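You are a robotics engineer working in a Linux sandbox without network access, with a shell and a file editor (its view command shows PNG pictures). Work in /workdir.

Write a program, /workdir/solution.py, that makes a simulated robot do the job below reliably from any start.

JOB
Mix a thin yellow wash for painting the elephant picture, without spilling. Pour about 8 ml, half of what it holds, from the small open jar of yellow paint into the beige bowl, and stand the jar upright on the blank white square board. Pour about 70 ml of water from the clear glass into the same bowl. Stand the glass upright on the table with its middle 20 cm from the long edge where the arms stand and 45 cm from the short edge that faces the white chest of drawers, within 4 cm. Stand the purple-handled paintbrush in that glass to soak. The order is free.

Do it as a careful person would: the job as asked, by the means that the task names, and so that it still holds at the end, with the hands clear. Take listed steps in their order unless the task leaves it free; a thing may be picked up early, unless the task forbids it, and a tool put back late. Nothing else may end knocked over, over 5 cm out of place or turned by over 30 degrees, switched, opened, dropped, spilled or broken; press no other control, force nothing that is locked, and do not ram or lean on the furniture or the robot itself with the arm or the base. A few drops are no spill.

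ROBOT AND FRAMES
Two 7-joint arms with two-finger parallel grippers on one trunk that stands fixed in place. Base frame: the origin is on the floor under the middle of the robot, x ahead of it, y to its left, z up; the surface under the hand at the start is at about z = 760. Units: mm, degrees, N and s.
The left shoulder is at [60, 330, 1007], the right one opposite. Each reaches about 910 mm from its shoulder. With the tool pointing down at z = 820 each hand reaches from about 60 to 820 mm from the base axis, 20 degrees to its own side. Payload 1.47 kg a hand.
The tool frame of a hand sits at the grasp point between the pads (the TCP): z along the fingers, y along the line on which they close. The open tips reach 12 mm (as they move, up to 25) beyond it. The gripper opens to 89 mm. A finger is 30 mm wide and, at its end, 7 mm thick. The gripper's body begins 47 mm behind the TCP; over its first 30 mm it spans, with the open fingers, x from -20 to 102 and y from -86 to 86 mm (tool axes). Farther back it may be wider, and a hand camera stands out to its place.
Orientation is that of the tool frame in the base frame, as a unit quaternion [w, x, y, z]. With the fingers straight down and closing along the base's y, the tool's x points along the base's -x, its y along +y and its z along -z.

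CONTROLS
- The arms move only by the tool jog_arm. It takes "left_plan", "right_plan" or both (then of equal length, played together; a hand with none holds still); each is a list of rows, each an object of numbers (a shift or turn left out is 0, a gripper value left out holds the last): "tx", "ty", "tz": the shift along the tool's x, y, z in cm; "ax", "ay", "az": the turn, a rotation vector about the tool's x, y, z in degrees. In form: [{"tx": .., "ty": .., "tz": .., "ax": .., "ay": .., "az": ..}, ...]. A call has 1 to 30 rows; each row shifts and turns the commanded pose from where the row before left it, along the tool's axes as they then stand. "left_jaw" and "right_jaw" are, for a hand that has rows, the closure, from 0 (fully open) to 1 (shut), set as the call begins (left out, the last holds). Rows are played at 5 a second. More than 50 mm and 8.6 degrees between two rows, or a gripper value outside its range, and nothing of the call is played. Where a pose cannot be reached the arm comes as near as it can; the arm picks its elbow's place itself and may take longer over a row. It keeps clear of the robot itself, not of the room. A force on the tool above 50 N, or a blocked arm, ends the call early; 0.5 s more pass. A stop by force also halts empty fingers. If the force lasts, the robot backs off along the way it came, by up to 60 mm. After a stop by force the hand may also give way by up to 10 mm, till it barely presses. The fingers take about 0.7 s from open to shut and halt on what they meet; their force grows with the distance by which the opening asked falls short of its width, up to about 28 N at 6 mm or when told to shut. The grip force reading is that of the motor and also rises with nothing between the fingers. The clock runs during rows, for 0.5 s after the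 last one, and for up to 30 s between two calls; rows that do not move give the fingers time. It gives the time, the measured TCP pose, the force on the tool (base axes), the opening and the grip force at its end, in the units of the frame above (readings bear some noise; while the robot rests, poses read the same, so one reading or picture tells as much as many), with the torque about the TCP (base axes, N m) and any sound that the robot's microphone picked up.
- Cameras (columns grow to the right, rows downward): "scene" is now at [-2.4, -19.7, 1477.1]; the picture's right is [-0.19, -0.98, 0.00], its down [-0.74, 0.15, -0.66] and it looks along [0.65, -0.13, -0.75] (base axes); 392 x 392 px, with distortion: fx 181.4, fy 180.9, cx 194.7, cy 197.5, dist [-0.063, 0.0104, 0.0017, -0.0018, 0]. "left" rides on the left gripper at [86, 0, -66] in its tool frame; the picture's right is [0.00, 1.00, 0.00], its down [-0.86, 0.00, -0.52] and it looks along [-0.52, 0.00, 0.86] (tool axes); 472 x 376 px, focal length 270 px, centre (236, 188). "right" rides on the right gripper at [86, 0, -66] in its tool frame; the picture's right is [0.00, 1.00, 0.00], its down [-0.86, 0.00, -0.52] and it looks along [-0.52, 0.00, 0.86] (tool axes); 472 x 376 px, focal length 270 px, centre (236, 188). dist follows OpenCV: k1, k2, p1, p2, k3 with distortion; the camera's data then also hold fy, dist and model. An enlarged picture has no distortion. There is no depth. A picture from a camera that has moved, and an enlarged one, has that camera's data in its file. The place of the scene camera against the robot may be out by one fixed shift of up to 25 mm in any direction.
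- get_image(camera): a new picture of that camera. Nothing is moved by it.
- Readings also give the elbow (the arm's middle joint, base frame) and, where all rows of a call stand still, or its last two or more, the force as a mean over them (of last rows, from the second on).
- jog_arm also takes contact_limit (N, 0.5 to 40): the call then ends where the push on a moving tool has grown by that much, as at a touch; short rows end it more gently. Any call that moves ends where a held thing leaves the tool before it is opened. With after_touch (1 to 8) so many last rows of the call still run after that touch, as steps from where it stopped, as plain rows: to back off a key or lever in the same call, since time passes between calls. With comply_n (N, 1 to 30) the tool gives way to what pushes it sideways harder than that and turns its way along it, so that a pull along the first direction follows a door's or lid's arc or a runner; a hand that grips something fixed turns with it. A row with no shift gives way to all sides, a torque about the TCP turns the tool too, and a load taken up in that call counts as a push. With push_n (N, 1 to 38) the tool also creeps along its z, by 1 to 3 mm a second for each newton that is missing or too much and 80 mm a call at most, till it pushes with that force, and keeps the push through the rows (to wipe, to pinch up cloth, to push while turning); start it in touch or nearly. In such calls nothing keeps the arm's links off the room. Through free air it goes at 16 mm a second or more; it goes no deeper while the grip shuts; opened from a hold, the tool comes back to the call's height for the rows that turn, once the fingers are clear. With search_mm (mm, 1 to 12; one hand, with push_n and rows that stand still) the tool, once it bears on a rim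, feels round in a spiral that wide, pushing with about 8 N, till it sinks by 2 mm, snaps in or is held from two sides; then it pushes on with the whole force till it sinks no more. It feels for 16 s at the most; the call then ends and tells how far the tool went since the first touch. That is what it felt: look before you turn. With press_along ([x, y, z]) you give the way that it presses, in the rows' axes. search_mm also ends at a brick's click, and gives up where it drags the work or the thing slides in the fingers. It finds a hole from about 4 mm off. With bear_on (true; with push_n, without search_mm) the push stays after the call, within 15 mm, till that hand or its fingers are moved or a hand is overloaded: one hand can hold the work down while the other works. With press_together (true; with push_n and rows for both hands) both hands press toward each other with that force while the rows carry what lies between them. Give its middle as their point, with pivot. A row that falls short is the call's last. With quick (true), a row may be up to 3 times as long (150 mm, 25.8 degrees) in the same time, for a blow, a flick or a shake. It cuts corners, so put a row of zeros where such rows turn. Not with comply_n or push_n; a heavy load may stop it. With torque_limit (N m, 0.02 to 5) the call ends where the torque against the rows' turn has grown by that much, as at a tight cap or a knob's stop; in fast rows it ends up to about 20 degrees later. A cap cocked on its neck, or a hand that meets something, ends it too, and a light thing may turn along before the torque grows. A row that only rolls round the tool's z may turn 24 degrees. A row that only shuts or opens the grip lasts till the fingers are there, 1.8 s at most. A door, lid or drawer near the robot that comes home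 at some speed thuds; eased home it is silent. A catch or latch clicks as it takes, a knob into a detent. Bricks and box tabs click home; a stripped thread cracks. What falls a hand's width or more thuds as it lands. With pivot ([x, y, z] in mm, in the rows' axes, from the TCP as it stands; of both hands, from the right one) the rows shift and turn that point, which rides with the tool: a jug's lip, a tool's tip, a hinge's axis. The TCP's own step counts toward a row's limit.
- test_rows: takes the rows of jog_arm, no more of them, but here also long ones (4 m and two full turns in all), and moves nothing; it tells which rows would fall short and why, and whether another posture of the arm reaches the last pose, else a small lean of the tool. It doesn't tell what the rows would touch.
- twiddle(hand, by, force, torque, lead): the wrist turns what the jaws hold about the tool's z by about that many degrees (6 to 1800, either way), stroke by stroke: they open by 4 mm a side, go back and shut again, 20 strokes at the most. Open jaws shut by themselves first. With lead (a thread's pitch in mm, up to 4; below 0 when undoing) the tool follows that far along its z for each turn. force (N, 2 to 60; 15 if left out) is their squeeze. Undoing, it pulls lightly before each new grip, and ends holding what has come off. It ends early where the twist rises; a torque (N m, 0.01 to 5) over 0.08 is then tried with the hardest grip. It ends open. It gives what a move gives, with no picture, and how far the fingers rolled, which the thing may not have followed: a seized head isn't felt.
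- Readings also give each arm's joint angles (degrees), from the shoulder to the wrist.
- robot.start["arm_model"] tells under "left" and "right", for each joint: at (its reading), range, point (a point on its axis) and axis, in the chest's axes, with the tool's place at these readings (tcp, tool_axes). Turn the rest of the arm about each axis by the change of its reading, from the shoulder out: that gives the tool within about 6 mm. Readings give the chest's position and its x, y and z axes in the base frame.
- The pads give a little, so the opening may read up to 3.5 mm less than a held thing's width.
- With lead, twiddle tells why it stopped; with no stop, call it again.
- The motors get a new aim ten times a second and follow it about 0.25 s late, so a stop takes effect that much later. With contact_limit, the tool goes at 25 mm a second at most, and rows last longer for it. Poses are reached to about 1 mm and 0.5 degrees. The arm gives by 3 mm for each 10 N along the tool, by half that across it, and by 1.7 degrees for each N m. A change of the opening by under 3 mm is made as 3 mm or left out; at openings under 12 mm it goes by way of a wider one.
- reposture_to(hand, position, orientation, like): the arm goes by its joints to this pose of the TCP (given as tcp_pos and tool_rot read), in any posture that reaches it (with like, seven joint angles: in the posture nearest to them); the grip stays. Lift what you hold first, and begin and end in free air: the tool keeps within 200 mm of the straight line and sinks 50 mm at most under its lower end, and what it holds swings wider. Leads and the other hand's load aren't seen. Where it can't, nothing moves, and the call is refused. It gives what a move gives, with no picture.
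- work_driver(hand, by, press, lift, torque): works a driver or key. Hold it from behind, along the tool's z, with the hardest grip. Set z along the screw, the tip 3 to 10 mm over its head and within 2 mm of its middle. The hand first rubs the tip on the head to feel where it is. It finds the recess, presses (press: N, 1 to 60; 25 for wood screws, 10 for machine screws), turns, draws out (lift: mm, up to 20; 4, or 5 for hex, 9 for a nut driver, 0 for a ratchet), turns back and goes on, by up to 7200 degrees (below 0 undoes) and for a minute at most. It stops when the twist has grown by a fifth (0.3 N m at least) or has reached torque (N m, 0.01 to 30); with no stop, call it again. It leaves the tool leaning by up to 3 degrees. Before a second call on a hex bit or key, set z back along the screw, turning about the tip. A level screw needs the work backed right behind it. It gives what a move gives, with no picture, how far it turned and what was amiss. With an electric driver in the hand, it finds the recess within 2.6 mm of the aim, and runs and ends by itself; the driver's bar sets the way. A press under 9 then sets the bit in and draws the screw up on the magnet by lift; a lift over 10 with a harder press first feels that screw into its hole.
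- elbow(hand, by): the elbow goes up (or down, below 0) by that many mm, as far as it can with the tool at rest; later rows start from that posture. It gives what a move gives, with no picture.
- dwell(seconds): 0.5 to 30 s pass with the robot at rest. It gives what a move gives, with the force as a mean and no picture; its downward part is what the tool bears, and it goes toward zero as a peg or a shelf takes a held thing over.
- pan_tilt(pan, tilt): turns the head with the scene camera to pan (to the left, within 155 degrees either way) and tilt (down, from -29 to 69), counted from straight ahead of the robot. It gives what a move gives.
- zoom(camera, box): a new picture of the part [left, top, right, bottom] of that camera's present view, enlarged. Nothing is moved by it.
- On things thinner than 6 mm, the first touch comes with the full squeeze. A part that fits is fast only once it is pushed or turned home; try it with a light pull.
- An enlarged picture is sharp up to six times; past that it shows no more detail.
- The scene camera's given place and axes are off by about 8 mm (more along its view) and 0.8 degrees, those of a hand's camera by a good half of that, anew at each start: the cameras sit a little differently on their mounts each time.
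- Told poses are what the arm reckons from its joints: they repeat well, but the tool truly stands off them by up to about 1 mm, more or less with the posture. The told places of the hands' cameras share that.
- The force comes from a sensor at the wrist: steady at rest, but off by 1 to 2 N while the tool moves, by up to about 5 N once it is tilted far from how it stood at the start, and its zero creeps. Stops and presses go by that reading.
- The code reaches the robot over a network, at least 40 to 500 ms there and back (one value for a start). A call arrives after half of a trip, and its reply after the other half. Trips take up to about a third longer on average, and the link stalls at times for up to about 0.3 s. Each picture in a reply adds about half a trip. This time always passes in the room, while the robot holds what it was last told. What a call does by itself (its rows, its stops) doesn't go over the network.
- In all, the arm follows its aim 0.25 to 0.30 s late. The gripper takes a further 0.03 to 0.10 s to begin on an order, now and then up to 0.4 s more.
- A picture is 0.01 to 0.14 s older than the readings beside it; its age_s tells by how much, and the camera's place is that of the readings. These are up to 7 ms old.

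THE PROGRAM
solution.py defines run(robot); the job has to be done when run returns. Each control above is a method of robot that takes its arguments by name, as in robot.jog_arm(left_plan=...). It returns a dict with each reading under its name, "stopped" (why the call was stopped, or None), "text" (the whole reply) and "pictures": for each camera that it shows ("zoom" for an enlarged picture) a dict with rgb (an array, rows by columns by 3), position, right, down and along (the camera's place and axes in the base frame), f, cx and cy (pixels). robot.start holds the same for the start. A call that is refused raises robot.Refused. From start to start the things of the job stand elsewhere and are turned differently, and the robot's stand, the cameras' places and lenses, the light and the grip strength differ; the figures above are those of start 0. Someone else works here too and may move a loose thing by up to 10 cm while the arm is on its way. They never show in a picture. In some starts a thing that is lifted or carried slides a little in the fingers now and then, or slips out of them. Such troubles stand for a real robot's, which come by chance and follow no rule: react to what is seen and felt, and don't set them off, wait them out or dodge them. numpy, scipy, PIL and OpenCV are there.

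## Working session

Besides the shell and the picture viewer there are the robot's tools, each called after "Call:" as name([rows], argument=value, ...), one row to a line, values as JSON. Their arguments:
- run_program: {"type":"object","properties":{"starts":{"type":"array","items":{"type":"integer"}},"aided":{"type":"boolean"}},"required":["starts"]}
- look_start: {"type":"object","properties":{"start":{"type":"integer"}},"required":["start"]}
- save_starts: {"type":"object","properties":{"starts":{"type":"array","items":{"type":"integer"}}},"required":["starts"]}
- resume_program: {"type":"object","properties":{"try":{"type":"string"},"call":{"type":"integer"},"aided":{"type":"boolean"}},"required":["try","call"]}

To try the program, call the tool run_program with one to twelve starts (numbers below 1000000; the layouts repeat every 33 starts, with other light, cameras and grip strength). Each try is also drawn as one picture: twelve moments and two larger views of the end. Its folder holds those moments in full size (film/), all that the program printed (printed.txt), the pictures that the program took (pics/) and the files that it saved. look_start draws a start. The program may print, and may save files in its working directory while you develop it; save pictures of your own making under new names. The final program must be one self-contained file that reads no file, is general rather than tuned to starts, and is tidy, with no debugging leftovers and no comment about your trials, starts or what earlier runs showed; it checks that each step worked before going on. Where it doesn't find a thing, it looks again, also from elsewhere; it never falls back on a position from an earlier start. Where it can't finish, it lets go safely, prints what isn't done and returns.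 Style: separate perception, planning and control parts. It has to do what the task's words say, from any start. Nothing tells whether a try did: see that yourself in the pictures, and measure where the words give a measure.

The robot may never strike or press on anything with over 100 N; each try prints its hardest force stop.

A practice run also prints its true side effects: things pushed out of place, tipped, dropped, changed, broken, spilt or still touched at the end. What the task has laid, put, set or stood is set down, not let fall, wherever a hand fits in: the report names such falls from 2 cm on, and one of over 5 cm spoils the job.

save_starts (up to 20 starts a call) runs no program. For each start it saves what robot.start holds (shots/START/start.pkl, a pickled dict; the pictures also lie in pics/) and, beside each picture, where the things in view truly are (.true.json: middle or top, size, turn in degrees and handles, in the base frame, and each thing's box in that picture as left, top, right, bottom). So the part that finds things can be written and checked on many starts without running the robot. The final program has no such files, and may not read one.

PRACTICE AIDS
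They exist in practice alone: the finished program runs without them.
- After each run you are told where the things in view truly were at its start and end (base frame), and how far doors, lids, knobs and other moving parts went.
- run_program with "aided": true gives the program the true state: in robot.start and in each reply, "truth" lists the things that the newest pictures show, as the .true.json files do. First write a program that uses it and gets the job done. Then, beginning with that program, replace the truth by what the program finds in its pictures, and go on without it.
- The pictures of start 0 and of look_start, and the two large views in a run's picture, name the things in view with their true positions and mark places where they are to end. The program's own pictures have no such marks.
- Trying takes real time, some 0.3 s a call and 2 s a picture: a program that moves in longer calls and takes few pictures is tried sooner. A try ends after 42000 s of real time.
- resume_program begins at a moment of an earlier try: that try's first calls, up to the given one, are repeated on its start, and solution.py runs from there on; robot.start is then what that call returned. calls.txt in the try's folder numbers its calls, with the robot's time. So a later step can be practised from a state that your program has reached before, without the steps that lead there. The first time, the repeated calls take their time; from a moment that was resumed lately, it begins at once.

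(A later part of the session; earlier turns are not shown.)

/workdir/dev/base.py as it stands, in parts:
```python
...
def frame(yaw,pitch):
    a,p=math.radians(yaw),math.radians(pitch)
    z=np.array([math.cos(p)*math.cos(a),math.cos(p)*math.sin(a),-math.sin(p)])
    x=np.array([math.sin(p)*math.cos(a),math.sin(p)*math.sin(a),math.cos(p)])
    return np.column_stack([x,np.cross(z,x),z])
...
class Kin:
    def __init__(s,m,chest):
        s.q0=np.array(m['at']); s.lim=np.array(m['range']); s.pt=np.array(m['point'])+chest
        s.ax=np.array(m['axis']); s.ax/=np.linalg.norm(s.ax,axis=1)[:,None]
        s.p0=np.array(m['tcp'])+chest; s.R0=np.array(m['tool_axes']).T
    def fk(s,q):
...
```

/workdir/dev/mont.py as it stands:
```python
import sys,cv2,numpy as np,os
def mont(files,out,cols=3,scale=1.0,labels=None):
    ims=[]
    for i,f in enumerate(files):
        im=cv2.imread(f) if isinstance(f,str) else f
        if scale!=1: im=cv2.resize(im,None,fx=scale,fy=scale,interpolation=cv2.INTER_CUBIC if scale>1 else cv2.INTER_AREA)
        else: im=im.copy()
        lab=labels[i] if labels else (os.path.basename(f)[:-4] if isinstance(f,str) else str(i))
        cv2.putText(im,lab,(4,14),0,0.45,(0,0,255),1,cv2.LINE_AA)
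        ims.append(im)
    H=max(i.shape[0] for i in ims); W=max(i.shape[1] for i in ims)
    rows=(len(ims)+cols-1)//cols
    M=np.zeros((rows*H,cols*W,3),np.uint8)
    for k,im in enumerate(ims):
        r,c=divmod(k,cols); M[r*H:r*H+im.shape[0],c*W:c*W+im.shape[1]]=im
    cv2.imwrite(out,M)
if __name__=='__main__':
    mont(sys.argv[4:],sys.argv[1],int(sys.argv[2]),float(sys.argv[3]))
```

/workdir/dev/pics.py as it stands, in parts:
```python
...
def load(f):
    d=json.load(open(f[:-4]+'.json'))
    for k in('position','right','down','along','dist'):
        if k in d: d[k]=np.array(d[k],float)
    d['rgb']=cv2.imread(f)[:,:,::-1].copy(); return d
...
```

View /workdir/start0/pics/000_scene.png

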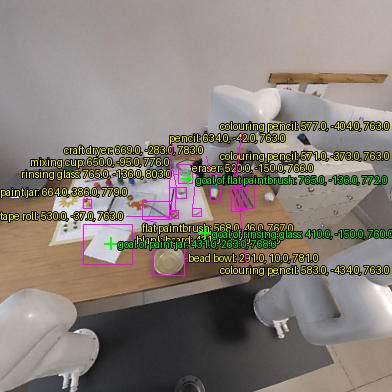

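```bash
cd /workdir && ls runs/014_start0/pics | head -40; python3 dev/mont.py dev/v.png 3 1.0 $(ls runs/014_start0/pics/*.png | head -12); cat dev/e9.py; cat dev/summ.py; python3 dev/summ.py
```

```text
000_left.json
000_left.png
000_right.json
000_right.png
000_scene.json
000_scene.png
004_right.json
004_right.png
005_left.json
005_left.png
007_left.json
007_left.png
010_left.json
010_left.png
012_left.json
012_left.png
016_right.json
016_right.png
019_right.json
019_right.png
021_zoom.json
021_zoom.png
024_zoom.json
024_zoom.png
028_zoom.json
028_zoom.png
030_zoom.json
030_zoom.png
037_zoom.json
037_zoom.png
048_zoom.json
048_zoom.png
def cam_down(x,y,z,yaw=0):
    R=frame(yaw,58.9);return np.array([x,y,z])-R@[86,0,-66],R
def run(robot):
    L=Arm(robot,'left');Rr=Arm(robot,'right');r=robot.start
    T={t['name']:t for t in reversed(r['truth'])};json.dump(r['truth'],open('truth.json','w'))
    jar=np.array(T['paint jar']['centre']);gl=np.array(T['rinsing glass']['centre'])
    log=[]
    def rec(A): log.append(dict(side=A.side,p=A.p.tolist(),R=A.R.tolist(),q=A.q.tolist()))
    def shot(A):
        rec(A);robot.get_image(camera=A.side)
    L.repost(*cam_down(400,420,1170));Rr.repost(*cam_down(400,-560,1170));shot(Rr)
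    shot(L)
    for xy in [(740,340),(740,70),(420,100)]:
        L.move(*cam_down(*xy,1170),v=240);shot(L)
    L.move(*cam_down(450,450,1170),v=240);rec(L)
    for xy in [(420,-200),(760,-200)]:
        Rr.move(*cam_down(*xy,1170),v=240);shot(Rr)
    y=azim(Rr,gl)
    for el in [78,55]:
        Rr.move(*look_pose(gl+[0,0,20],y,el,290,up=5),v=240);rec(Rr);zoom_at(robot,Rr,gl+[0,0,10],75)
    Rr.move(*cam_down(450,-450,1170),v=240);rec(Rr)
    y=azim(L,jar)
    for el in [78,56]:
        L.move(*look_pose(jar+[0,0,10],y,el,240,up=0),v=240);rec(L);zoom_at(robot,L,jar+[0,0,5],28)
    json.dump(log,open('log.json','w'))
    P0=35;G=frame(y,P0);g=np.array([jar[0],jar[1],793.])-7*dirv(y)
    L.move(g+[0,0,80],G,left_jaw=0.45);L.move(g,G,v=50);L.jaw(0,8)
    r=L.move(g+[0,0,100],G,v=50)
    if r['stopped']: return
    zoom_at(robot,L,L.p+L.R@[8,0,3],22)
    L.move([560,330,900],frame(0,P0),v=100)
    L.move([330,330,870],frame(0,P0+60),v=100)
    L.move([310,330,910],frame(0,P0+145),v=100,w=15);robot.dwell(seconds=8);print(pitch_of(L)%360-P0)
    L.move([340,330,900],frame(0,P0+60),v=100);zoom_at(robot,L,[310,330,760],50)
import json,glob,pickle,os
import numpy as np
S=sorted(int(x) for x in os.listdir('shots'))
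names=set()
for s in S:
    th={}
    for c in ['scene','left','right']:
        for t in json.load(open(f'shots/{s}/pics/000_{c}.true.json'))['things']:
            th.setdefault(t['name'],t); names.add(t['name'])
    d=pickle.load(open(f'shots/{s}/start.pkl','rb'))
    def f(n):
        t=th.get(n)
        if not t: return 'NONE'
        return f"{[int(v) for v in t.get('centre',t.get('top'))]} {[int(v) for v in t['size']]} y{t['yaw']:.0f}"
    print(s,'T',f('craft table top'),'| jar',f('paint jar'),'| bowl',f('bead bowl'),'| board',f('blank board'))
    print('     glass',f('rinsing glass'),'| brush',f('flat paintbrush'),th.get('flat paintbrush',{}).get('tilt'),'| L',d['left_tcp_pos'],'R',d['right_tcp_pos'],d['head pan, tilt'])
print(names)
0 T [620, 150, 760] [1460, 780] y-90 | jar [664, 386, 779] [32, 32, 38] y1 | bowl [291, 10, 781] [120, 117, 41] y151 | board [431, 263, 762] [152, 152, 5] y155
     glass [765, -136, 803] [72, 70, 85] y117 | brush [568, 46, 767] [189, 7, 7] y45 4 | L [331.8, 624.0, 1111.9] R [423.2, -187.9, 1067.7] [-11.2, 48.8]
1 T [620, 50, 760] [1460, 780] y-90 | jar [715, 292, 779] [32, 32, 38] y-172 | bowl [341, -81, 781] [120, 117, 41] y-98 | board [319, 281, 762] [152, 152, 5] y-131
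     glass [792, -256, 803] [72, 70, 85] y151 | brush [568, -54, 767] [189, 7, 7] y45 4 | L [465.3, 649.1, 1098.8] R [355.8, -162.7, 1153.8] [-13.4, 51.8]
2 T [620, 50, 760] [1460, 780] y-90 | jar [616, 298, 779] [32, 32, 38] y140 | bowl [403, 32, 781] [120, 117, 41] y125 | board [348, 243, 762] [152, 152, 5] y119
     glass [867, -278, 803] [72, 70, 85] y-4 | brush [568, -53, 767] [189, 7, 7] y45 4 | L [376.9, 106.3, 1119.8] R [355.5, -164.5, 1105.5] [-17.5, 53.4]
3 T [620, 50, 760] [1460, 780] y-90 | jar [666, 270, 779] [32, 32, 38] y-103 | bowl [362, -99, 781] [120, 117, 41] y73 | board [313, 402, 762] [152, 152, 5] y-91
     glass [804, -263, 803] [72, 70, 85] y-104 | brush [362, 7, 763] [189, 7, 7] y-8 0 | L [455.9, 661.2, 1036.0] R [350.0, -175.3, 1157.9] [-9.7, 52.9]
4 T [620, 50, 760] [1460, 780] y-90 | jar [530, 253, 779] [32, 32, 38] y161 | bowl [310, -40, 781] [120, 117, 41] y97 | board [318, 144, 762] [152, 152, 5] y77
     glass [873, -288, 803] [72, 70, 85] y151 | brush [568, -54, 767] [189, 7, 7] y45 4 | L [377.8, 103.4, 1106.2] R [440.7, -245.6, 1071.0] [-19.1, 57.0]
5 T [620, 150, 760] [1460, 780] y-90 | jar [668, 388, 779] [32, 32, 38] y144 | bowl [369, 64, 781] [120, 117, 41] y-44 | board [394, 440, 762] [152, 152, 5] y-67
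     glass [867, -183, 803] [72, 70, 85] y-145 | brush [568, 46, 767] [189, 7, 7] y45 4 | L [387.2, 252.7, 1095.5] R [369.8, -129.7, 1159.0] [-2.7, 51.7]
6 T [620, 50, 760] [1460, 780] y-90 | jar [619, 236, 779] [32, 32, 38] y-35 | bowl [350, -1, 781] [120, 117, 41] y131 | board [412, 316, 762] [152, 152, 5] y-159
     glass [775, -220, 803] [72, 70, 85] y-99 | brush [568, -54, 767] [189, 7, 7] y45 4 | L [430.3, 169.6, 1075.9] R [367.2, -135.5, 1117.8] [-13.7, 51.4]
7 T [620, 150, 760] [1460, 780] y-90 | jar [596, 334, 779] [32, 32, 38] y38 | bowl [316, 73, 781] [120, 117, 41] y-167 | board [329, 332, 762] [152, 152, 5] y-128
     glass [865, -192, 803] [72, 70, 85] y81 | brush [568, 47, 767] [189, 7, 7] y45 4 | L [353.3, 168.6, 1122.1] R [375.4, -110.7, 1151.9] [-8.1, 52.6]
8 T [670, 100, 760] [1460, 780] y-90 | jar [705, 312, 779] [32, 32, 38] y-112 | bowl [368, 11, 781] [120, 117, 41] y-105 | board [413, 306, 762] [152, 152, 5] y107
     glass [845, -147, 803] [72, 70, 85] y94 | brush [618, -4, 767] [189, 7, 7] y45 4 | L [345.5, 611.9, 1058.8] R [366.3, -139.4, 1122.1] [-10.1, 57.7]
9 T [620, 50, 760] [1460, 780] y-90 | jar [854, 72, 779] [32, 32, 38] y97 | bowl [335, -68, 781] [120, 117, 41] y97 | board [411, 164, 762] [152, 152, 5] y156
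     glass [764, -238, 803] [72, 70, 85] y-121 | brush [568, -54, 767] [189, 7, 7] y45 4 | L [372.2, 121.3, 1150.1] R [437.2, -221.3, 1078.4] [-22.1, 56.9]
10 T [670, 100, 760] [1460, 780] y-90 | jar [647, 324, 779] [32, 32, 38] y15 | bowl [357, 3, 781] [120, 117, 41] y-133 | board [461, 358, 762] [152, 152, 5] y-82
     glass [843, -219, 803] [72, 70, 85] y-173 | brush [618, -4, 767] [189, 7, 7] y45 4 | L [359.0, 154.0, 1139.4] R [372.2, -122.0, 1124.9] [-10.4, 51.0]
12 T [670, 50, 760] [1460, 780] y-90 | jar [755, 259, 779] [32, 32, 38] y-112 | bowl [401, -51, 781] [120, 117, 41] y125 | board [361, 233, 762] [152, 152, 5] y-70
     glass [831, -176, 803] [72, 70, 85] y46 | brush [618, -54, 767] [189, 7, 7] y45 4 | L [365.3, 141.5, 1165.9] R [364.9, -143.0, 1146.1] [-15.4, 54.3]
13 T [620, 50, 760] [1460, 780] y-90 | jar [658, 123, 779] [32, 32, 38] y-118 | bowl [420, -30, 781] [120, 117, 41] y-90 | board [390, 200, 762] [152, 152, 5] y-90
     glass [750, -205, 803] [72, 70, 85] y-90 | brush [568, -54, 767] [189, 7, 7] y45 4 | L [380.3, 570.0, 1077.2] R [419.4, -197.0, 1063.0] [-20.4, 57.4]
14 T [670, 100, 760] [1460, 780] y-90 | jar [710, 338, 779] [32, 32, 38] y-158 | bowl [364, 72, 781] [120, 117, 41] y-65 | board [448, 310, 762] [152, 152, 5] y-66
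     glass [935, -252, 803] [72, 70, 85] y-60 | brush [618, -4, 767] [189, 7, 7] y45 4 | L [353.7, 602.8, 1097.6] R [359.8, -154.1, 1090.0] [-12.0, 51.5]
15 T [620, 50, 760] [1460, 780] y-90 | jar [539, 101, 779] [32, 32, 38] y65 | bowl [287, -136, 781] [120, 117, 41] y-165 | board [367, 322, 762] [152, 152, 5] y-106
     glass [750, -205, 803] [72, 70, 85] y-90 | brush [568, -54, 767] [189, 7, 7] y45 4 | L [382.2, 84.7, 1085.7] R [419.1, -195.9, 1057.7] [-13.1, 49.1]
16 T [620, 100, 760] [1460, 780] y-90 | jar [520, 163, 779] [32, 32, 38] y40 | bowl [295, 43, 781] [120, 117, 41] y-56 | board [417, 319, 762] [152, 152, 5] y-100
     glass [754, -182, 803] [72, 70, 85] y-138 | brush [440, 91, 763] [189, 7, 7] y-79 0 | L [459.8, 219.9, 1086.7] R [355.8, -163.1, 1139.9] [-10.7, 54.0]
17 T [670, 0, 760] [1460, 780] y-90 | jar [714, 205, 779] [32, 32, 38] y121 | bowl [328, 26, 781] [120, 117, 41] y-81 | board [377, 347, 762] [152, 152, 5] y-83
     glass [841, -220, 803] [72, 70, 85] y-31 | brush [618, -104, 767] [189, 7, 7] y45 4 | L [459.2, 657.5, 1063.6] R [347.3, -182.4, 1155.1] [0.7, 52.1]
18 T [670, 50, 760] [1460, 780] y-90 | jar [578, 153, 779] [32, 32, 38] y37 | bowl [359, -3, 781] [120, 117, 41] y176 | board [423, 343, 762] [152, 152, 5] y-64
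     glass [876, -282, 808] [72, 70, 85] y177 | brush [618, -54, 767] [189, 7, 7] y45 4 | L [380.3, 91.4, 1129.7] R [405.2, -224.3, 1096.4] [-9.9, 42.8]
19 T [620, 50, 760] [1460, 780] y-90 | jar [536, 237, 779] [32, 32, 38] y-9 | bowl [322, -72, 781] [120, 117, 41] y40 | board [429, 188, 762] [152, 152, 5] y-90
     glass [875, -292, 803] [72, 70, 85] y-28 | brush [568, -54, 767] [189, 7, 7] y45 4 | L [385.1, 71.3, 1096.5] R [394.8, -241.1, 1080.9] [-20.3, 56.0]
20 T [670, 50, 760] [1460, 780] y-90 | jar [570, 220, 779] [32, 32, 38] y-64 | bowl [376, -129, 781] [120, 117, 41] y107 | board [381, 78, 762] [152, 152, 5] y-104
     glass [800, -205, 803] [72, 70, 85] y-90 | brush [618, -54, 767] [189, 7, 7] y45 4 | L [384.6, 73.4, 1115.1] R [404.5, -224.6, 1099.9] [-22.0, 49.3]
21 T [670, -50, 760] [1460, 780] y-90 | jar [739, 169, 779] [32, 32, 38] y44 | bowl [422, -158, 781] [120, 117, 41] y72 | board [455, 34, 762] [152, 152, 5] y172
     glass [820, -354, 803] [72, 70, 85] y-19 | brush [618, -154, 767] [189, 7, 7] y45 4 | L [413.8, 517.9, 1166.1] R [387.2, -253.9, 1099.7] [16.5, 45.4]
22 T [620, 0, 760] [1460, 780] y-90 | jar [518, 45, 779] [32, 32, 38] y-4 | bowl [285, -132, 781] [120, 117, 41] y75 | board [346, 285, 762] [152, 152, 5] y10
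     glass [754, -276, 803] [72, 70, 85] y26 | brush [568, -104, 767] [189, 7, 7] y45 4 | L [386.7, 62.5, 1165.0] R [385.6, -256.0, 1076.7] [0.1, 57.4]
23 T [620, 150, 760] [1460, 780] y-90 | jar [730, 94, 779] [32, 32, 38] y76 | bowl [312, 64, 781] [120, 117, 41] y-38 | board [337, 283, 762] [152, 152, 5] y-64
     glass [760, -156, 803] [72, 70, 85] y66 | brush [568, 46, 767] [189, 7, 7] y45 4 | L [344.9, 186.0, 1134.3] R [371.0, -125.3, 1144.2] [-9.5, 51.7]
24 T [620, 50, 760] [1460, 780] y-90 | jar [536, 63, 779] [32, 32, 38] y124 | bowl [399, -36, 781] [120, 117, 41] y28 | board [357, 334, 762] [152, 152, 5] y-89
     glass [765, -242, 803] [72, 70, 85] y44 | brush [568, -54, 767] [189, 7, 7] y45 4 | L [377.0, 105.9, 1091.3] R [441.5, -240.2, 1094.2] [-14.0, 54.2]
25 T [620, 100, 760] [1460, 780] y-90 | jar [623, 319, 779] [32, 32, 38] y153 | bowl [419, 168, 781] [120, 117, 41] y-164 | board [416, 397, 762] [152, 152, 5] y-177
     glass [801, -200, 803] [72, 70, 85] y-153 | brush [568, -4, 767] [189, 7, 7] y45 4 | L [353.2, 168.9, 1134.9] R [374.2, -115.3, 1071.5] [-8.6, 57.9]
26 T [670, 0, 760] [1460, 780] y-90 | jar [642, 185, 779] [32, 32, 38] y-43 | bowl [343, -49, 781] [120, 117, 41] y-14 | board [392, 289, 762] [152, 152, 5] y61
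     glass [838, -304, 803] [72, 70, 85] y145 | brush [618, -104, 767] [189, 7, 7] y45 4 | L [388.2, 559.9, 1093.1] R [333.9, -204.8, 1124.3] [-1.1, 52.4]
27 T [620, 100, 760] [1460, 780] y-90 | jar [715, 19, 779] [32, 32, 38] y-40 | bowl [384, 138, 781] [120, 117, 41] y-22 | board [391, 343, 762] [152, 152, 5] y52
     glass [776, -88, 803] [72, 70, 85] y179 | brush [568, -3, 767] [189, 7, 7] y45 4 | L [361.4, 149.5, 1128.3] R [350.7, -174.4, 1111.7] [-9.6, 47.8]
28 T [620, 100, 760] [1460, 780] y-90 | jar [639, 303, 779] [32, 32, 38] y135 | bowl [343, -66, 781] [120, 117, 41] y-8 | board [437, 239, 762] [152, 152, 5] y19
     glass [799, -130, 803] [72, 70, 85] y38 | brush [568, -4, 767] [189, 7, 7] y45 4 | L [352.5, 603.7, 1111.8] R [436.2, -154.9, 1069.2] [-17.7, 51.9]
29 T [620, 50, 760] [1460, 780] y-90 | jar [870, 21, 779] [32, 32, 38] y36 | bowl [348, 90, 781] [120, 117, 41] y-161 | board [333, 325, 762] [152, 152, 5] y-163
     glass [779, -205, 803] [72, 70, 85] y82 | brush [568, -53, 767] [189, 7, 7] y45 4 | L [378.9, 99.3, 1083.6] R [352.6, -169.2, 1166.3] [-14.1, 54.4]
30 T [720, 150, 760] [1460, 780] y-90 | jar [783, 14, 779] [32, 32, 38] y-4 | bowl [466, 5, 781] [120, 117, 41] y-94 | board [410, 481, 762] [152, 152, 5] y20
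     glass [878, -111, 803] [72, 70, 85] y83 | brush [496, 190, 763] [189, 7, 7] y-9 0 | L [361.2, 151.8, 1118.8] R [375.3, -111.9, 1116.8] [-0.3, 55.7]
31 T [670, 100, 760] [1460, 780] y-90 | jar [478, 237, 779] [32, 32, 38] y74 | bowl [353, 33, 781] [120, 117, 41] y36 | board [393, 403, 762] [152, 152, 5] y-28
     glass [827, -129, 803] [72, 70, 85] y113 | brush [634, 280, 763] [189, 7, 7] y-6 0 | L [396.4, 239.4, 1104.4] R [379.3, -96.5, 1158.4] [-5.3, 50.6]
32 T [620, -50, 760] [1460, 780] y-90 | jar [516, 52, 779] [32, 32, 38] y105 | bowl [291, -190, 781] [120, 117, 41] y-95 | board [360, 228, 762] [152, 152, 5] y123
     glass [755, -352, 803] [72, 70, 85] y115 | brush [369, -76, 763] [189, 7, 7] y-10 0 | L [317.8, 41.4, 1165.8] R [354.7, -298.2, 1139.1] [13.7, 62.6]
33 T [620, 150, 760] [1460, 780] y-90 | jar [664, 386, 779] [32, 32, 38] y1 | bowl [291, 10, 781] [120, 117, 41] y151 | board [431, 263, 762] [152, 152, 5] y155
     glass [765, -136, 803] [72, 70, 85] y117 | brush [568, 46, 767] [189, 7, 7] y45 4 | L [413.1, 209.2, 1065.9] R [361.2, -151.4, 1123.7] [-12.6, 55.6]
{'bead bowl', 'tape roll', 'red marker pen', 'elephant picture', 'colouring pencil', 'blank board', 'rinsing glass', 'dryer switch', 'backing card', 'marker pen', 'craft table top', 'blue marker pen', 'pencil', 'marker cap', 'eraser', 'craft dryer', 'mixing cup', 'stick-on mirror', 'paint jar lid', 'paint jar', 'flat paintbrush'}
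```

View /workdir/dev/v.png

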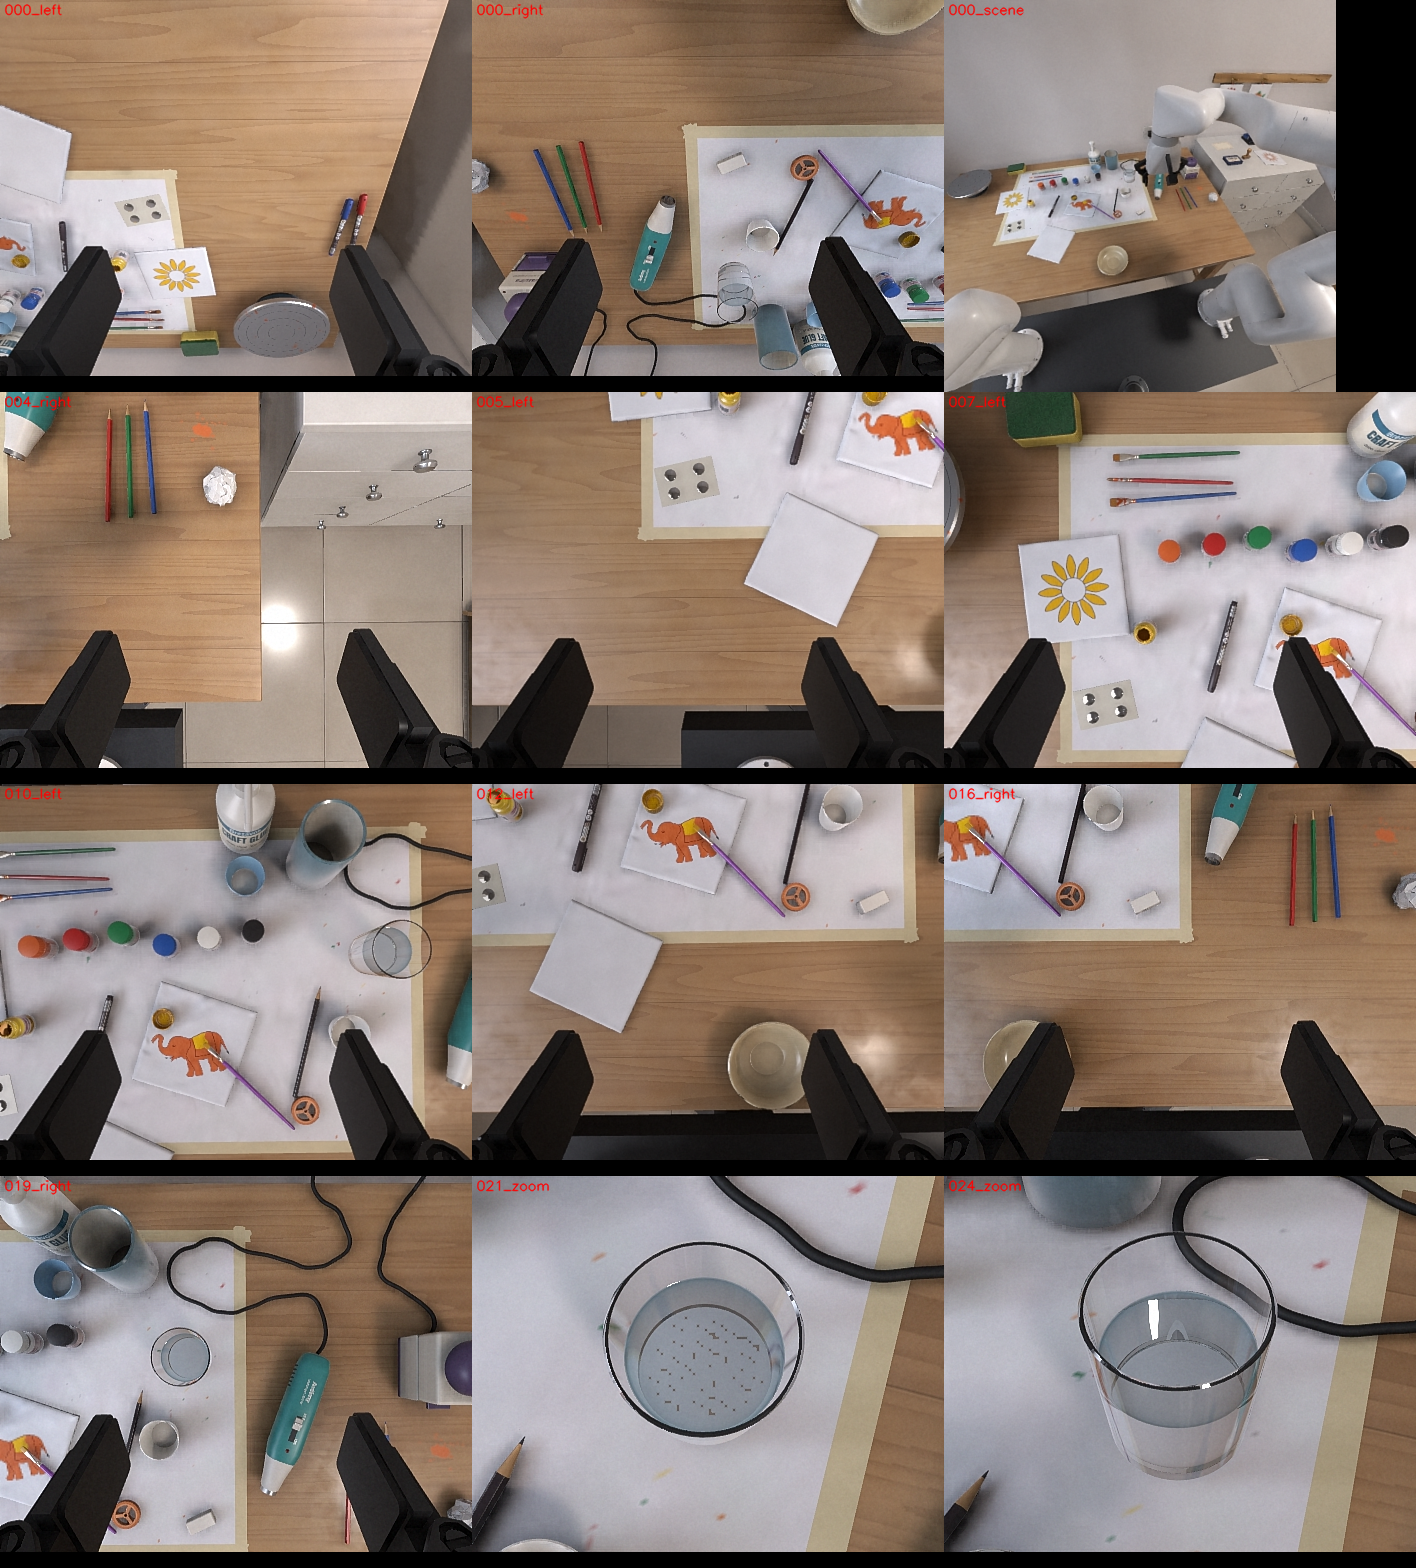

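```bash
mkdir -p /workdir/dev/src && cd /workdir/dev/src && cat > a_head.py <<'EOF'
"""Mixes a thin yellow wash: paint and water go into the bowl, the jar onto the board,
the glass to its place on the table and the brush into the glass.

Units are mm, degrees, N, s and ml. Poses are 4 x 4 matrices in the robot's base frame.
"""
import math
from dataclasses import dataclass, field, replace

import cv2
import numpy as np
from scipy import ndimage
from scipy.optimize import brentq, least_squares
from scipy.spatial import cKDTree
from scipy.spatial.transform import Rotation

TABLE = 760.0
UP = np.array([0.0, 0.0, 1.0])
SIDES = ("left", "right")


# ----------------------------------------------------------------------------------------
# Geometry
# ----------------------------------------------------------------------------------------

def unit(vector):
    vector = np.asarray(vector, float)
    return vector / np.linalg.norm(vector, axis=-1, keepdims=True)


def wrap(angle):
    return (angle + 180.0) % 360.0 - 180.0


def heading(yaw):
    return np.array([math.cos(math.radians(yaw)), math.sin(math.radians(yaw)), 0.0])


def bearing(vector):
    return math.degrees(math.atan2(vector[1], vector[0]))


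def lean(axis):
    """Angle between an axis and the vertical."""
    return math.degrees(math.acos(np.clip(unit(axis)[2], -1.0, 1.0)))


def apart(a, b):
    """Distance between two places as seen from above."""
    return float(np.hypot(a[0] - b[0], a[1] - b[1]))


def at_height(place, z):
    return np.array([place[0], place[1], z], float)


def pose(position=(0.0, 0.0, 0.0), axes=np.eye(3)):
    matrix = np.eye(4)
    matrix[:3, :3] = axes
    matrix[:3, 3] = position
    return matrix


def rotation(vector):
    return Rotation.from_rotvec(vector, degrees=True).as_matrix()


def rotation_vector(axes):
    return Rotation.from_matrix(axes).as_rotvec(degrees=True)


def tilted(position, yaw, tilt=0.0):
    """A frame whose x points along yaw and whose z is tipped that way from the vertical."""
    a, t = math.radians(yaw), math.radians(tilt)
    ca, sa, ct, st = math.cos(a), math.sin(a), math.cos(t), math.sin(t)
    return pose(position, [[ca * ct, -sa, ca * st], [sa * ct, ca, sa * st], [-st, 0.0, ct]])


def hand_pose(position, yaw, pitch):
    """A tool pose with the fingers along yaw, pitch below the level, and the camera on top."""
    return tilted(position, yaw, pitch) @ pose(axes=[[0, 0, 1], [0, -1, 0], [1, 0, 0]])


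def frame_along(position, z_axis, y_hint):
    z_axis = unit(z_axis)
    x_axis = unit(np.cross(y_hint, z_axis))
    return pose(position, np.column_stack([x_axis, np.cross(z_axis, x_axis), z_axis]))


def moved(matrix, shift):
    return pose(matrix[:3, 3] + shift, matrix[:3, :3])


def apply(matrix, points):
    return np.asarray(points, float) @ np.swapaxes(matrix[..., :3, :3], -1, -2) + (
        matrix[..., None, :3, 3] if matrix.ndim > 2 else matrix[:3, 3])


def gap(a, b):
    """Distance and angle between two poses, or between two stacks of poses."""
    cosine = (np.sum(a[..., :3, :3] * b[..., :3, :3], axis=(-1, -2)) - 1.0) / 2.0
    return (np.linalg.norm(a[..., :3, 3] - b[..., :3, 3], axis=-1),
            np.degrees(np.arccos(np.clip(cosine, -1.0, 1.0))))


def between(a, b, shares):
    """Poses at these shares of the straight way from a to b; a and b may be stacks."""
    turn = rotation_vector(np.swapaxes(a[..., :3, :3], -1, -2) @ b[..., :3, :3])
    poses = np.array([a] * len(shares))
    for matrix, share in zip(poses, shares):
        matrix[..., :3, :3] = a[..., :3, :3] @ rotation(turn * share)
        matrix[..., :3, 3] += (b[..., :3, 3] - a[..., :3, 3]) * share
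    return poses


def circle(centre, axis, radius, count=72):
    angles = np.linspace(0.0, 2.0 * math.pi, count, endpoint=False)
    flat = np.column_stack([np.cos(angles), np.sin(angles), np.zeros(count)])
    hint = (0.0, 1.0, 0.0) if abs(unit(axis)[1]) < 0.9 else (1.0, 0.0, 0.0)
    return apply(frame_along(centre, axis, hint), radius * flat)

EOF
cat > kin.py <<'EOF'
class Kinematics:
    """One arm's joints, worked out for many postures at once."""

    TURN_WEIGHT = 300.0

    def __init__(self, model, chest):
        self.zero = np.array(model["at"], float)
        self.low, self.high = np.array(model["range"], float).T
        self.points = apply(chest, model["point"])
        self.axes = unit(model["axis"]) @ chest[:3, :3].T
        self.tool = chest @ pose(model["tcp"], np.array(model["tool_axes"]).T)
        self.skews = np.array([np.cross(np.eye(3), axis) for axis in self.axes])
        self.shoulder = self.points[0]

    def forward(self, joints):
        """Tool poses, and a point on and the axis of each joint."""
        angles = np.radians(joints - self.zero)[..., None, None]
        turns = np.eye(3) + np.sin(angles) * self.skews + (1 - np.cos(angles)) * (self.skews @ self.skews)
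        chain = np.tile(np.eye(4), (len(joints), 1, 1))
        points, axes = np.empty((2, len(joints), 7, 3))
        for i, point in enumerate(self.points):
            points[:, i] = chain[:, :3, :3] @ point + chain[:, :3, 3]
            axes[:, i] = chain[:, :3, :3] @ self.axes[i]
            chain[:, :3, :3] = chain[:, :3, :3] @ turns[:, i]
            chain[:, :3, 3] = points[:, i] - chain[:, :3, :3] @ point
        return chain @ self.tool, points, axes

    def step(self, joints, goals):
        """The smallest joint change toward the goals, and how far off they were."""
        tools, points, axes = self.forward(joints)
        turn = np.radians(rotation_vector(goals[:, :3, :3] @ np.swapaxes(tools[:, :3, :3], 1, 2)))
        error = np.hstack([goals[:, :3, 3] - tools[:, :3, 3], turn * self.TURN_WEIGHT])
        columns = np.dstack([np.cross(axes, tools[:, None, :3, 3] - points), axes * self.TURN_WEIGHT])
        normal = np.swapaxes(columns, 1, 2) @ columns + 25.0 * np.eye(6)
        change = np.degrees(columns @ np.linalg.solve(normal, error[..., None]))[..., 0]
        change /= np.maximum(1.0, np.abs(change).max(axis=1, keepdims=True) / 15.0)
        return change, np.linalg.norm(error, axis=1)

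    def solve(self, goals, swing=0.0):
        """Elbow-up postures for the goals, with the elbow swung aside; and which were reached."""
        reach = goals[:, :3, 3] - 200.0 * goals[:, :3, 2] - self.shoulder
        joints = np.tile([0.0, 0.0, 0.0, 100.0, 0.0, 60.0, 0.0], (len(goals), 1))
        azimuth = np.degrees(np.arctan2(reach[:, 1], reach[:, 0]))
        joints[:, 0] = azimuth * np.sign(self.axes[0, 2])
        joints[:, 2] = swing
        for path_goals in between(self.forward(joints)[0], goals, np.linspace(0.1, 1.0, 10)):
            joints = self.within(joints + self.step(joints, path_goals)[0])
        for _ in range(15):
            change, error = self.step(joints, goals)
            joints = self.within(joints + change)
        return joints, error < 0.5

    def within(self, joints):
        return np.clip(joints, self.low + 1.0, self.high - 1.0)

    def strain(self, joints):
        """Zero for an easy posture, one or more at a joint limit or a singular posture."""
        room = np.minimum(joints - self.low, self.high - joints).min(axis=1)
        return (np.maximum(0.0, 1.0 - (room - 3.0) / 22.0) ** 2
                + np.maximum(0.0, 1.0 - (joints[:, 3] - 30.0) / 20.0) ** 2
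                + 0.6 * np.maximum(0.0, 1.0 - np.abs(joints[:, 5]) / 25.0) ** 2)

    def follow(self, joints, routes):
        """Plays straight legs through the routes' poses; gives the postures on the way and a cost."""
        start = self.forward(joints)[0]
        track, worst, travel = [joints], self.strain(joints), np.zeros(len(joints))
        for goal in np.swapaxes(routes, 0, 1):
            length, angle = gap(start, goal)
            count = int(max(length.max() / 25.0, angle.max() / 5.0)) + 1
            for goals in between(start, goal, np.arange(1, count + 1) / count):
                before = joints
                for _ in range(2):
                    change, error = self.step(joints, goals)
                    joints = self.within(joints + change)
                stride = np.abs(joints - before).max(axis=1)
                worst = np.maximum(worst, self.strain(joints) + np.where(error > 6.0, np.inf, 0.0))
                travel += stride
                track.append(joints)
            start = goal
        return np.swapaxes(track, 0, 1), 3.0 * worst + travel / 500.0

EOF
cd /workdir && cat > dev/t1.py <<'EOF'
import pickle,time
exec(open('dev/src/a_head.py').read()+open('dev/src/kin.py').read())
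np.set_printoptions(precision=1,suppress=True,linewidth=200)
d=pickle.load(open('shots/0/start.pkl','rb'))
chest=pose(d['chest position'],np.array(d['chest axes']).T)
for h in SIDES:
    k=Kinematics(d['arm_model'][h],chest);print(k.points,k.axes[0])
    print(k.forward(np.array([d[h+'_joint angles']]))[0][0][:3,3],d[h+'_tcp_pos'])
k=Kinematics(d['arm_model']['right'],chest)
gl=np.array([765,-136,825.]);bowl=np.array([291,10,801.])
for p in(35,45,55):
  G=hand_pose(gl,15,p);q,ok=k.solve(np.array([moved(G,80*UP)]));print(p,q,ok)
  hold=np.linalg.inv(tilted(gl+20*UP,15))@G
  Y=np.arange(-120,181,20);R=[]
  for y in Y:
    def P(t,h): return tilted(at_height(bowl,760+h)-15*heading(y),y,t)@pose((-35,0,0))@hold
    R.append([G,moved(G,70*UP),P(0,150),P(40,105),P(75,75),P(40,105),P(0,150)])
  t=time.time();tr,c=k.follow(np.tile(q,(len(Y),1)),np.array(R));print(time.time()-t)
  print(dict(zip(Y.tolist(),c.round(2).tolist())))
EOF
python3 dev/t1.py
```

```text
[[  60.   330.  1007.1]
 [  60.   330.  1007.1]
 [   8.6  278.7 1291. ]
 [  43.3  315.9 1304. ]
 [ 280.   569.2 1359.2]
 [ 280.   569.2 1359.2]
 [ 331.9  624.4 1261.9]] [ 0.  0. -1.]
[ 331.2  623.8 1112. ] [331.8, 624.0, 1111.9]
[[  59.8 -330.  1007.1]
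 [  59.8 -330.  1007.1]
 [  41.8 -470.7 1263.5]
 [  84.4 -445.2 1280.5]
 [ 365.7 -237.7 1314.4]
 [ 365.7 -237.7 1314.4]
 [ 423.  -187.8 1217.4]] [0. 0. 1.]
[ 423.4 -187.9 1068. ] [423.2, -187.9, 1067.7]
35 [[ 16.6  36.7  -1.6 106.2  -0.8 -17.9   1.7]] [ True]
0.04316139221191406
{-120: inf, -100: inf, -80: inf, -60: inf, -40: inf, -20: inf, 0: inf, 20: inf, 40: inf, 60: inf, 80: inf, 100: inf, 120: inf, 140: inf, 160: inf, 180: inf}
45 [[ 15.9  34.6  -0.7 101.5  -0.7  -1.    1.2]] [ True]
0.045728445053100586
{-120: inf, -100: 2.42, -80: 2.39, -60: 2.36, -40: 2.36, -20: 2.91, 0: inf, 20: inf, 40: inf, 60: inf, 80: inf, 100: inf, 120: inf, 140: 2.32, 160: 2.21, 180: 2.27}
55 [[15.6 35.1 -0.3 93.5 -0.4 16.4  0.8]] [ True]
0.04098963737487793
{-120: inf, -100: 2.07, -80: inf, -60: 1.53, -40: inf, -20: 1.55, 0: inf, 20: inf, 40: inf, 60: inf, 80: inf, 100: 1.46, 120: 1.39, 140: 1.4, 160: inf, 180: inf}
```

```bash
cd /workdir && cat >> dev/t1.py <<'EOF'
  if p==35 or p==45:
    for y,t in zip(Y,tr):
        print(y,t[4],t[len(t)*4//10],t[len(t)*6//10],t[-1])
EOF
python3 dev/t1.py | tail -42 | cut -c1-230
```

```text
[ 423.4 -187.9 1068. ] [423.2, -187.9, 1067.7]
35 [[ 16.6  36.7  -1.6 106.2  -0.8 -17.9   1.7]] [ True]
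0.045675039291381836
{-120: inf, -100: inf, -80: inf, -60: inf, -40: inf, -20: inf, 0: inf, 20: inf, 40: inf, 60: inf, 80: inf, 100: inf, 120: inf, 140: inf, 160: inf, 180: inf}
-120 [ 16.7  47.5  -1.6 103.4  -0.5 -26.    1.8] [103.   86.9 -90.6  83.1  31.9  92.4  90.4] [100.5  77.6 -90.3  73.6  52.3 125.8 137.3] [ 85.7  79.1 -82.2  49.1  47.  140.2 142.8]
-100 [ 16.7  47.5  -1.6 103.4  -0.5 -26.    1.8] [114.2  88.1 -90.9  97.4  33.9  79.1  81.5] [111.   79.6 -92.   79.5  46.8 118.2 121.4] [100.6  81.5 -86.4  60.3  37.9 130.  123.9]
-80 [ 16.7  47.5  -1.6 103.4  -0.5 -26.    1.8] [124.5  88.9 -90.3 110.9  37.7  65.8  71.8] [124.2  81.3 -93.4  90.6  43.  107.1 105.9] [118.2  84.2 -89.9  77.7  33.1 115.3 107.7]
-60 [ 16.7  47.5  -1.6 103.4  -0.5 -26.    1.8] [133.6  88.5 -88.7 123.5  43.9  52.3  60.7] [138.5  82.9 -94.5 104.7  41.9  94.1  90.9] [136.   87.7 -92.2  96.5  32.6  98.8  93.9]
-40 [ 16.7  47.5  -1.6 103.4  -0.5 -26.    1.8] [140.8  86.  -86.  134.7  53.5  38.4  46.3] [152.9  84.1 -95.  119.9  43.9  80.   75.6] [153.3  91.3 -92.8 115.5  36.   81.9  80.4]
-20 [ 16.7  47.5  -1.6 103.4  -0.5 -26.    1.8] [ 96.9  28.6 -29.5 126.5 107.5 -42.4 -38.3] [ 97.7  29.7 -11.7 107.6 142.9 -62.1 -49.9] [ 81.5  36.9  14.2 108.9 122.2 -79.  -29.4]
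0 [ 16.7  47.5  -1.6 103.4  -0.5 -26.    1.8] [ 80.2  16.7 -12.8 144.5  77.5 -44.9 -22. ] [ 88.   16.6   5.2 128.2 124.8 -53.7 -45.6] [ 81.8  24.6  18.4 132.2 109.  -68.3 -24.8]
20 [ 16.7  47.5  -1.6 103.4  -0.5 -26.    1.8] [ 59.6   9.1  -0.8 157.6  48.3 -45.4 -11.9] [ 76.6   3.3  17.9 146.9 109.8 -42.2 -46.1] [ 72.6  12.3  28.6 154.9  89.4 -59.6 -17.5]
40 [ 16.7  47.5  -1.6 103.4  -0.5 -26.    1.8] [ 35.    5.2   6.9 164.5  12.9 -45.   -3.5] [ 53.4 -14.3  35.5 163.5  92.4 -21.1 -47.8] [  9.9 -58.1  87.7 164.2 138.2  11.2 -66.3]
60 [ 16.7  47.5  -1.6 103.4  -0.5 -26.    1.8] [  8.8   6.5  13.4 162.6 -24.8 -44.2   4. ] [ 32.4 -20.9  -0.  172.2 -66.1 -18.8  43. ] [  76.5  -29.7  -29.5  163.9 -174.    11.3  160.9]
80 [ 16.7  47.5  -1.6 103.4  -0.5 -26.    1.8] [-15.3  13.1  24.1 153.  -57.5 -41.7  11.9] [-11.6  -6.2  30.4 157.1 -97.  -37.5  45.9] [ 50.7   4.2 -36.8 167.5 -72.5 -54.1  11.6]
100 [ 16.7  47.5  -1.6 103.4  -0.5 -26.    1.8] [-38.3  27.1  43.1 136.9 -92.5 -33.1  27.5] [ -22.7   12.5   42.6  137.4 -126.6  -39.9   54.7] [ 28.9  17.1 -18.8 145.4 -99.4 -61.8  21.1]
120 [ 16.7  47.5  -1.6 103.4  -0.5 -26.    1.8] [-69.9  79.7  82.9 139.2 -60.7  26.1 -33.7] [-62.5  79.6  94.2 144.2 -51.1  54.5 -49.5] [-66.8  90.   88.6 144.5 -46.8  52.1 -58.5]
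140 [ 16.7  47.5  -1.6 103.4  -0.5 -26.    1.8] [-64.7  86.   86.5 129.7 -49.3  41.4 -51.1] [-49.6  81.9  94.3 129.2 -44.5  70.  -67.5] [-51.5  90.6  91.4 126.6 -37.8  70.6 -73.8]
160 [ 16.7  47.5  -1.6 103.4  -0.5 -26.    1.8] [-57.   88.6  89.1 118.4 -42.   55.4 -63.6] [-35.5  82.2  94.2 113.6 -41.5  85.1 -83. ] [-34.7  88.4  92.  107.7 -33.   88.3 -87. ]
180 [ 16.7  47.5  -1.6 103.4  -0.5 -26.    1.8] [-47.9  89.1  90.6 106.1 -37.1  68.9 -73.8] [-20.9  81.6  93.6  98.7 -41.5  99.3 -97.6] [ -17.    85.5   90.8   88.6  -31.8  105.5 -100. ]
45 [[ 15.9  34.6  -0.7 101.5  -0.7  -1.    1.2]] [ True]
0.04483151435852051
{-120: inf, -100: 2.42, -80: 2.39, -60: 2.36, -40: 2.36, -20: 2.91, 0: inf, 20: inf, 40: inf, 60: inf, 80: inf, 100: inf, 120: inf, 140: 2.32, 160: 2.21, 180: 2.27}
-120 [ 16.1  44.2  -0.8 100.5  -0.6  -9.7   1.3] [101.7  66.3 -76.1  86.8  20.3  86.6 102.7] [110.6  61.  -81.3  91.9  44.6 103.4 142.5] [ 94.3  65.2 -70.6  68.5  36.7 122.  146.8]
-100 [ 16.1  44.2  -0.8 100.5  -0.6  -9.7   1.3] [112.4  64.7 -78.8  99.5  19.5  73.9  94. ] [118.8  60.5 -81.9  95.8  39.6  97.  128.3] [106.2  65.4 -73.2  75.5  29.6 113.7 132. ]
-80 [ 16.1  44.2  -0.8 100.5  -0.6  -9.7   1.3] [122.7  63.3 -81.6 112.1  20.   60.8  84.9] [129.3  59.5 -83.7 103.5  35.8  88.3 113.8] [121.2  65.3 -77.5  88.2  24.9 101.4 117.8]
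-60 [ 16.1  44.2  -0.8 100.5  -0.6  -9.7   1.3] [132.   61.6 -84.2 124.3  22.2  47.2  74.4] [141.4  58.3 -86.8 113.9  33.6  77.8  98.8] [137.5  66.  -82.7 103.7  23.3  86.9 103.9]
-40 [ 16.1  44.2  -0.8 100.5  -0.6  -9.7   1.3] [139.8  58.8 -86.3 135.7  26.3  33.1  61.7] [154.   57.2 -91.  125.7  33.5  66.3  82.8] [153.8  66.8 -87.4 120.3  24.2  70.8  90.2]
-20 [ 16.1  44.2  -0.8 100.5  -0.6  -9.7   1.3] [145.1  53.  -87.4 145.7  32.9  18.1  45.2] [166.2  56.3 -95.8 137.8  36.1  54.6  64.4] [169.   65.3 -91.  137.2  25.9  53.   76.6]
0 [ 16.1  44.2  -0.8 100.5  -0.6  -9.7   1.3] [147.1  41.1 -87.2 152.9  44.    1.9  21.1] [ 174.    59.2 -100.4  148.6   46.7   46.4   38.9] [174.   71.6 -93.3 152.5  44.   39.8  50.5]
20 [ 16.1  44.2  -0.8 100.5  -0.6  -9.7   1.3] [114.7   4.6 -52.6 151.8  72.1 -27.8 -33.3] [121.5   3.6 -39.8 134.1 141.5 -36.1 -87.8] [ 64.5   4.9  32.8 150.  102.  -47.5 -36.1]
40 [ 16.1  44.2  -0.8 100.5  -0.6  -9.7   1.3] [ 41.6  -4.5   4.7 162.9  24.4 -24.4 -11.9] [  64.    -6.4    9.9  141.   147.2  -25.9 -118.7] [ 15.  -32.7  70.6 158.1 131.2  -3.6 -80.7]
60 [ 16.1  44.2  -0.8 100.5  -0.6  -9.7   1.3] [-27.6  -2.9  46.5 158.6 -48.4 -27.2  27. ] [ -19.3  -21.1   53.7  147.9 -120.5  -32.2  107.9] [ 12.8 -21.8  20.1 175.8 -55.4 -30.8  35.7]
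80 [ 16.1  44.2  -0.8 100.5  -0.6  -9.7   1.3] [-71.8  25.6  88.2 156.3 -40.3 -11.4  -8.4] [-83.8  40.3 119.2 163.6 -44.4  22.8  -5.1] [-85.6  39.8 103.4 170.1 -62.2  -2.   -3.6]
100 [ 16.1  44.2  -0.8 100.5  -0.6  -9.7   1.3] [-70.7  43.4  87.  150.3 -33.6   5.3 -33.4] [-74.2  45.2 108.2 156.1 -35.6  32.2 -35.3] [   8.3  -19.3   24.2  156.7   74.5   51.  -123.3]
120 [ 16.1  44.2  -0.8 100.5  -0.6  -9.7   1.3] [-67.2  53.8  86.1 141.5 -29.   21.3 -50.8] [-62.5  49.8  99.6 145.3 -32.3  44.8 -57.2] [  -6.7   -6.    34.   143.2   57.8   61.9 -131.2]
140 [ 16.1  44.2  -0.8 100.5  -0.6  -9.7   1.3] [-61.1  59.7  84.9 131.1 -25.3  36.1 -64.2] [-49.9  53.9  93.4 133.  -31.8  58.1 -74.6] [-51.2  61.9  88.7 130.5 -20.5  59.1 -86. ]
160 [ 16.1  44.2  -0.8 100.5  -0.6  -9.7   1.3] [-53.1  63.2  83.3 119.8 -22.9  50.2 -75.2] [-37.1  57.5  89.1 120.7 -33.1  71.2 -89.8] [-35.5  66.6  85.6 113.3 -23.6  77.8 -95.9]
180 [ 16.1  44.2  -0.8 100.5  -0.6  -9.7   1.3] [-44.1  65.5  81.6 108.1 -21.9  63.6 -84.7] [ -24.7   60.7   86.5  109.1  -35.9   83.5 -103.9] [ -19.3   67.2   81.8   96.9  -25.1   93.9 -108.5]
55 [[15.6 35.1 -0.3 93.5 -0.4 16.4  0.8]] [ True]
0.042143821716308594
{-120: inf, -100: 2.07, -80: inf, -60: 1.53, -40: inf, -20: 1.55, 0: inf, 20: inf, 40: inf, 60: inf, 80: inf, 100: 1.46, 120: 1.39, 140: 1.4, 160: inf, 180: inf}
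```

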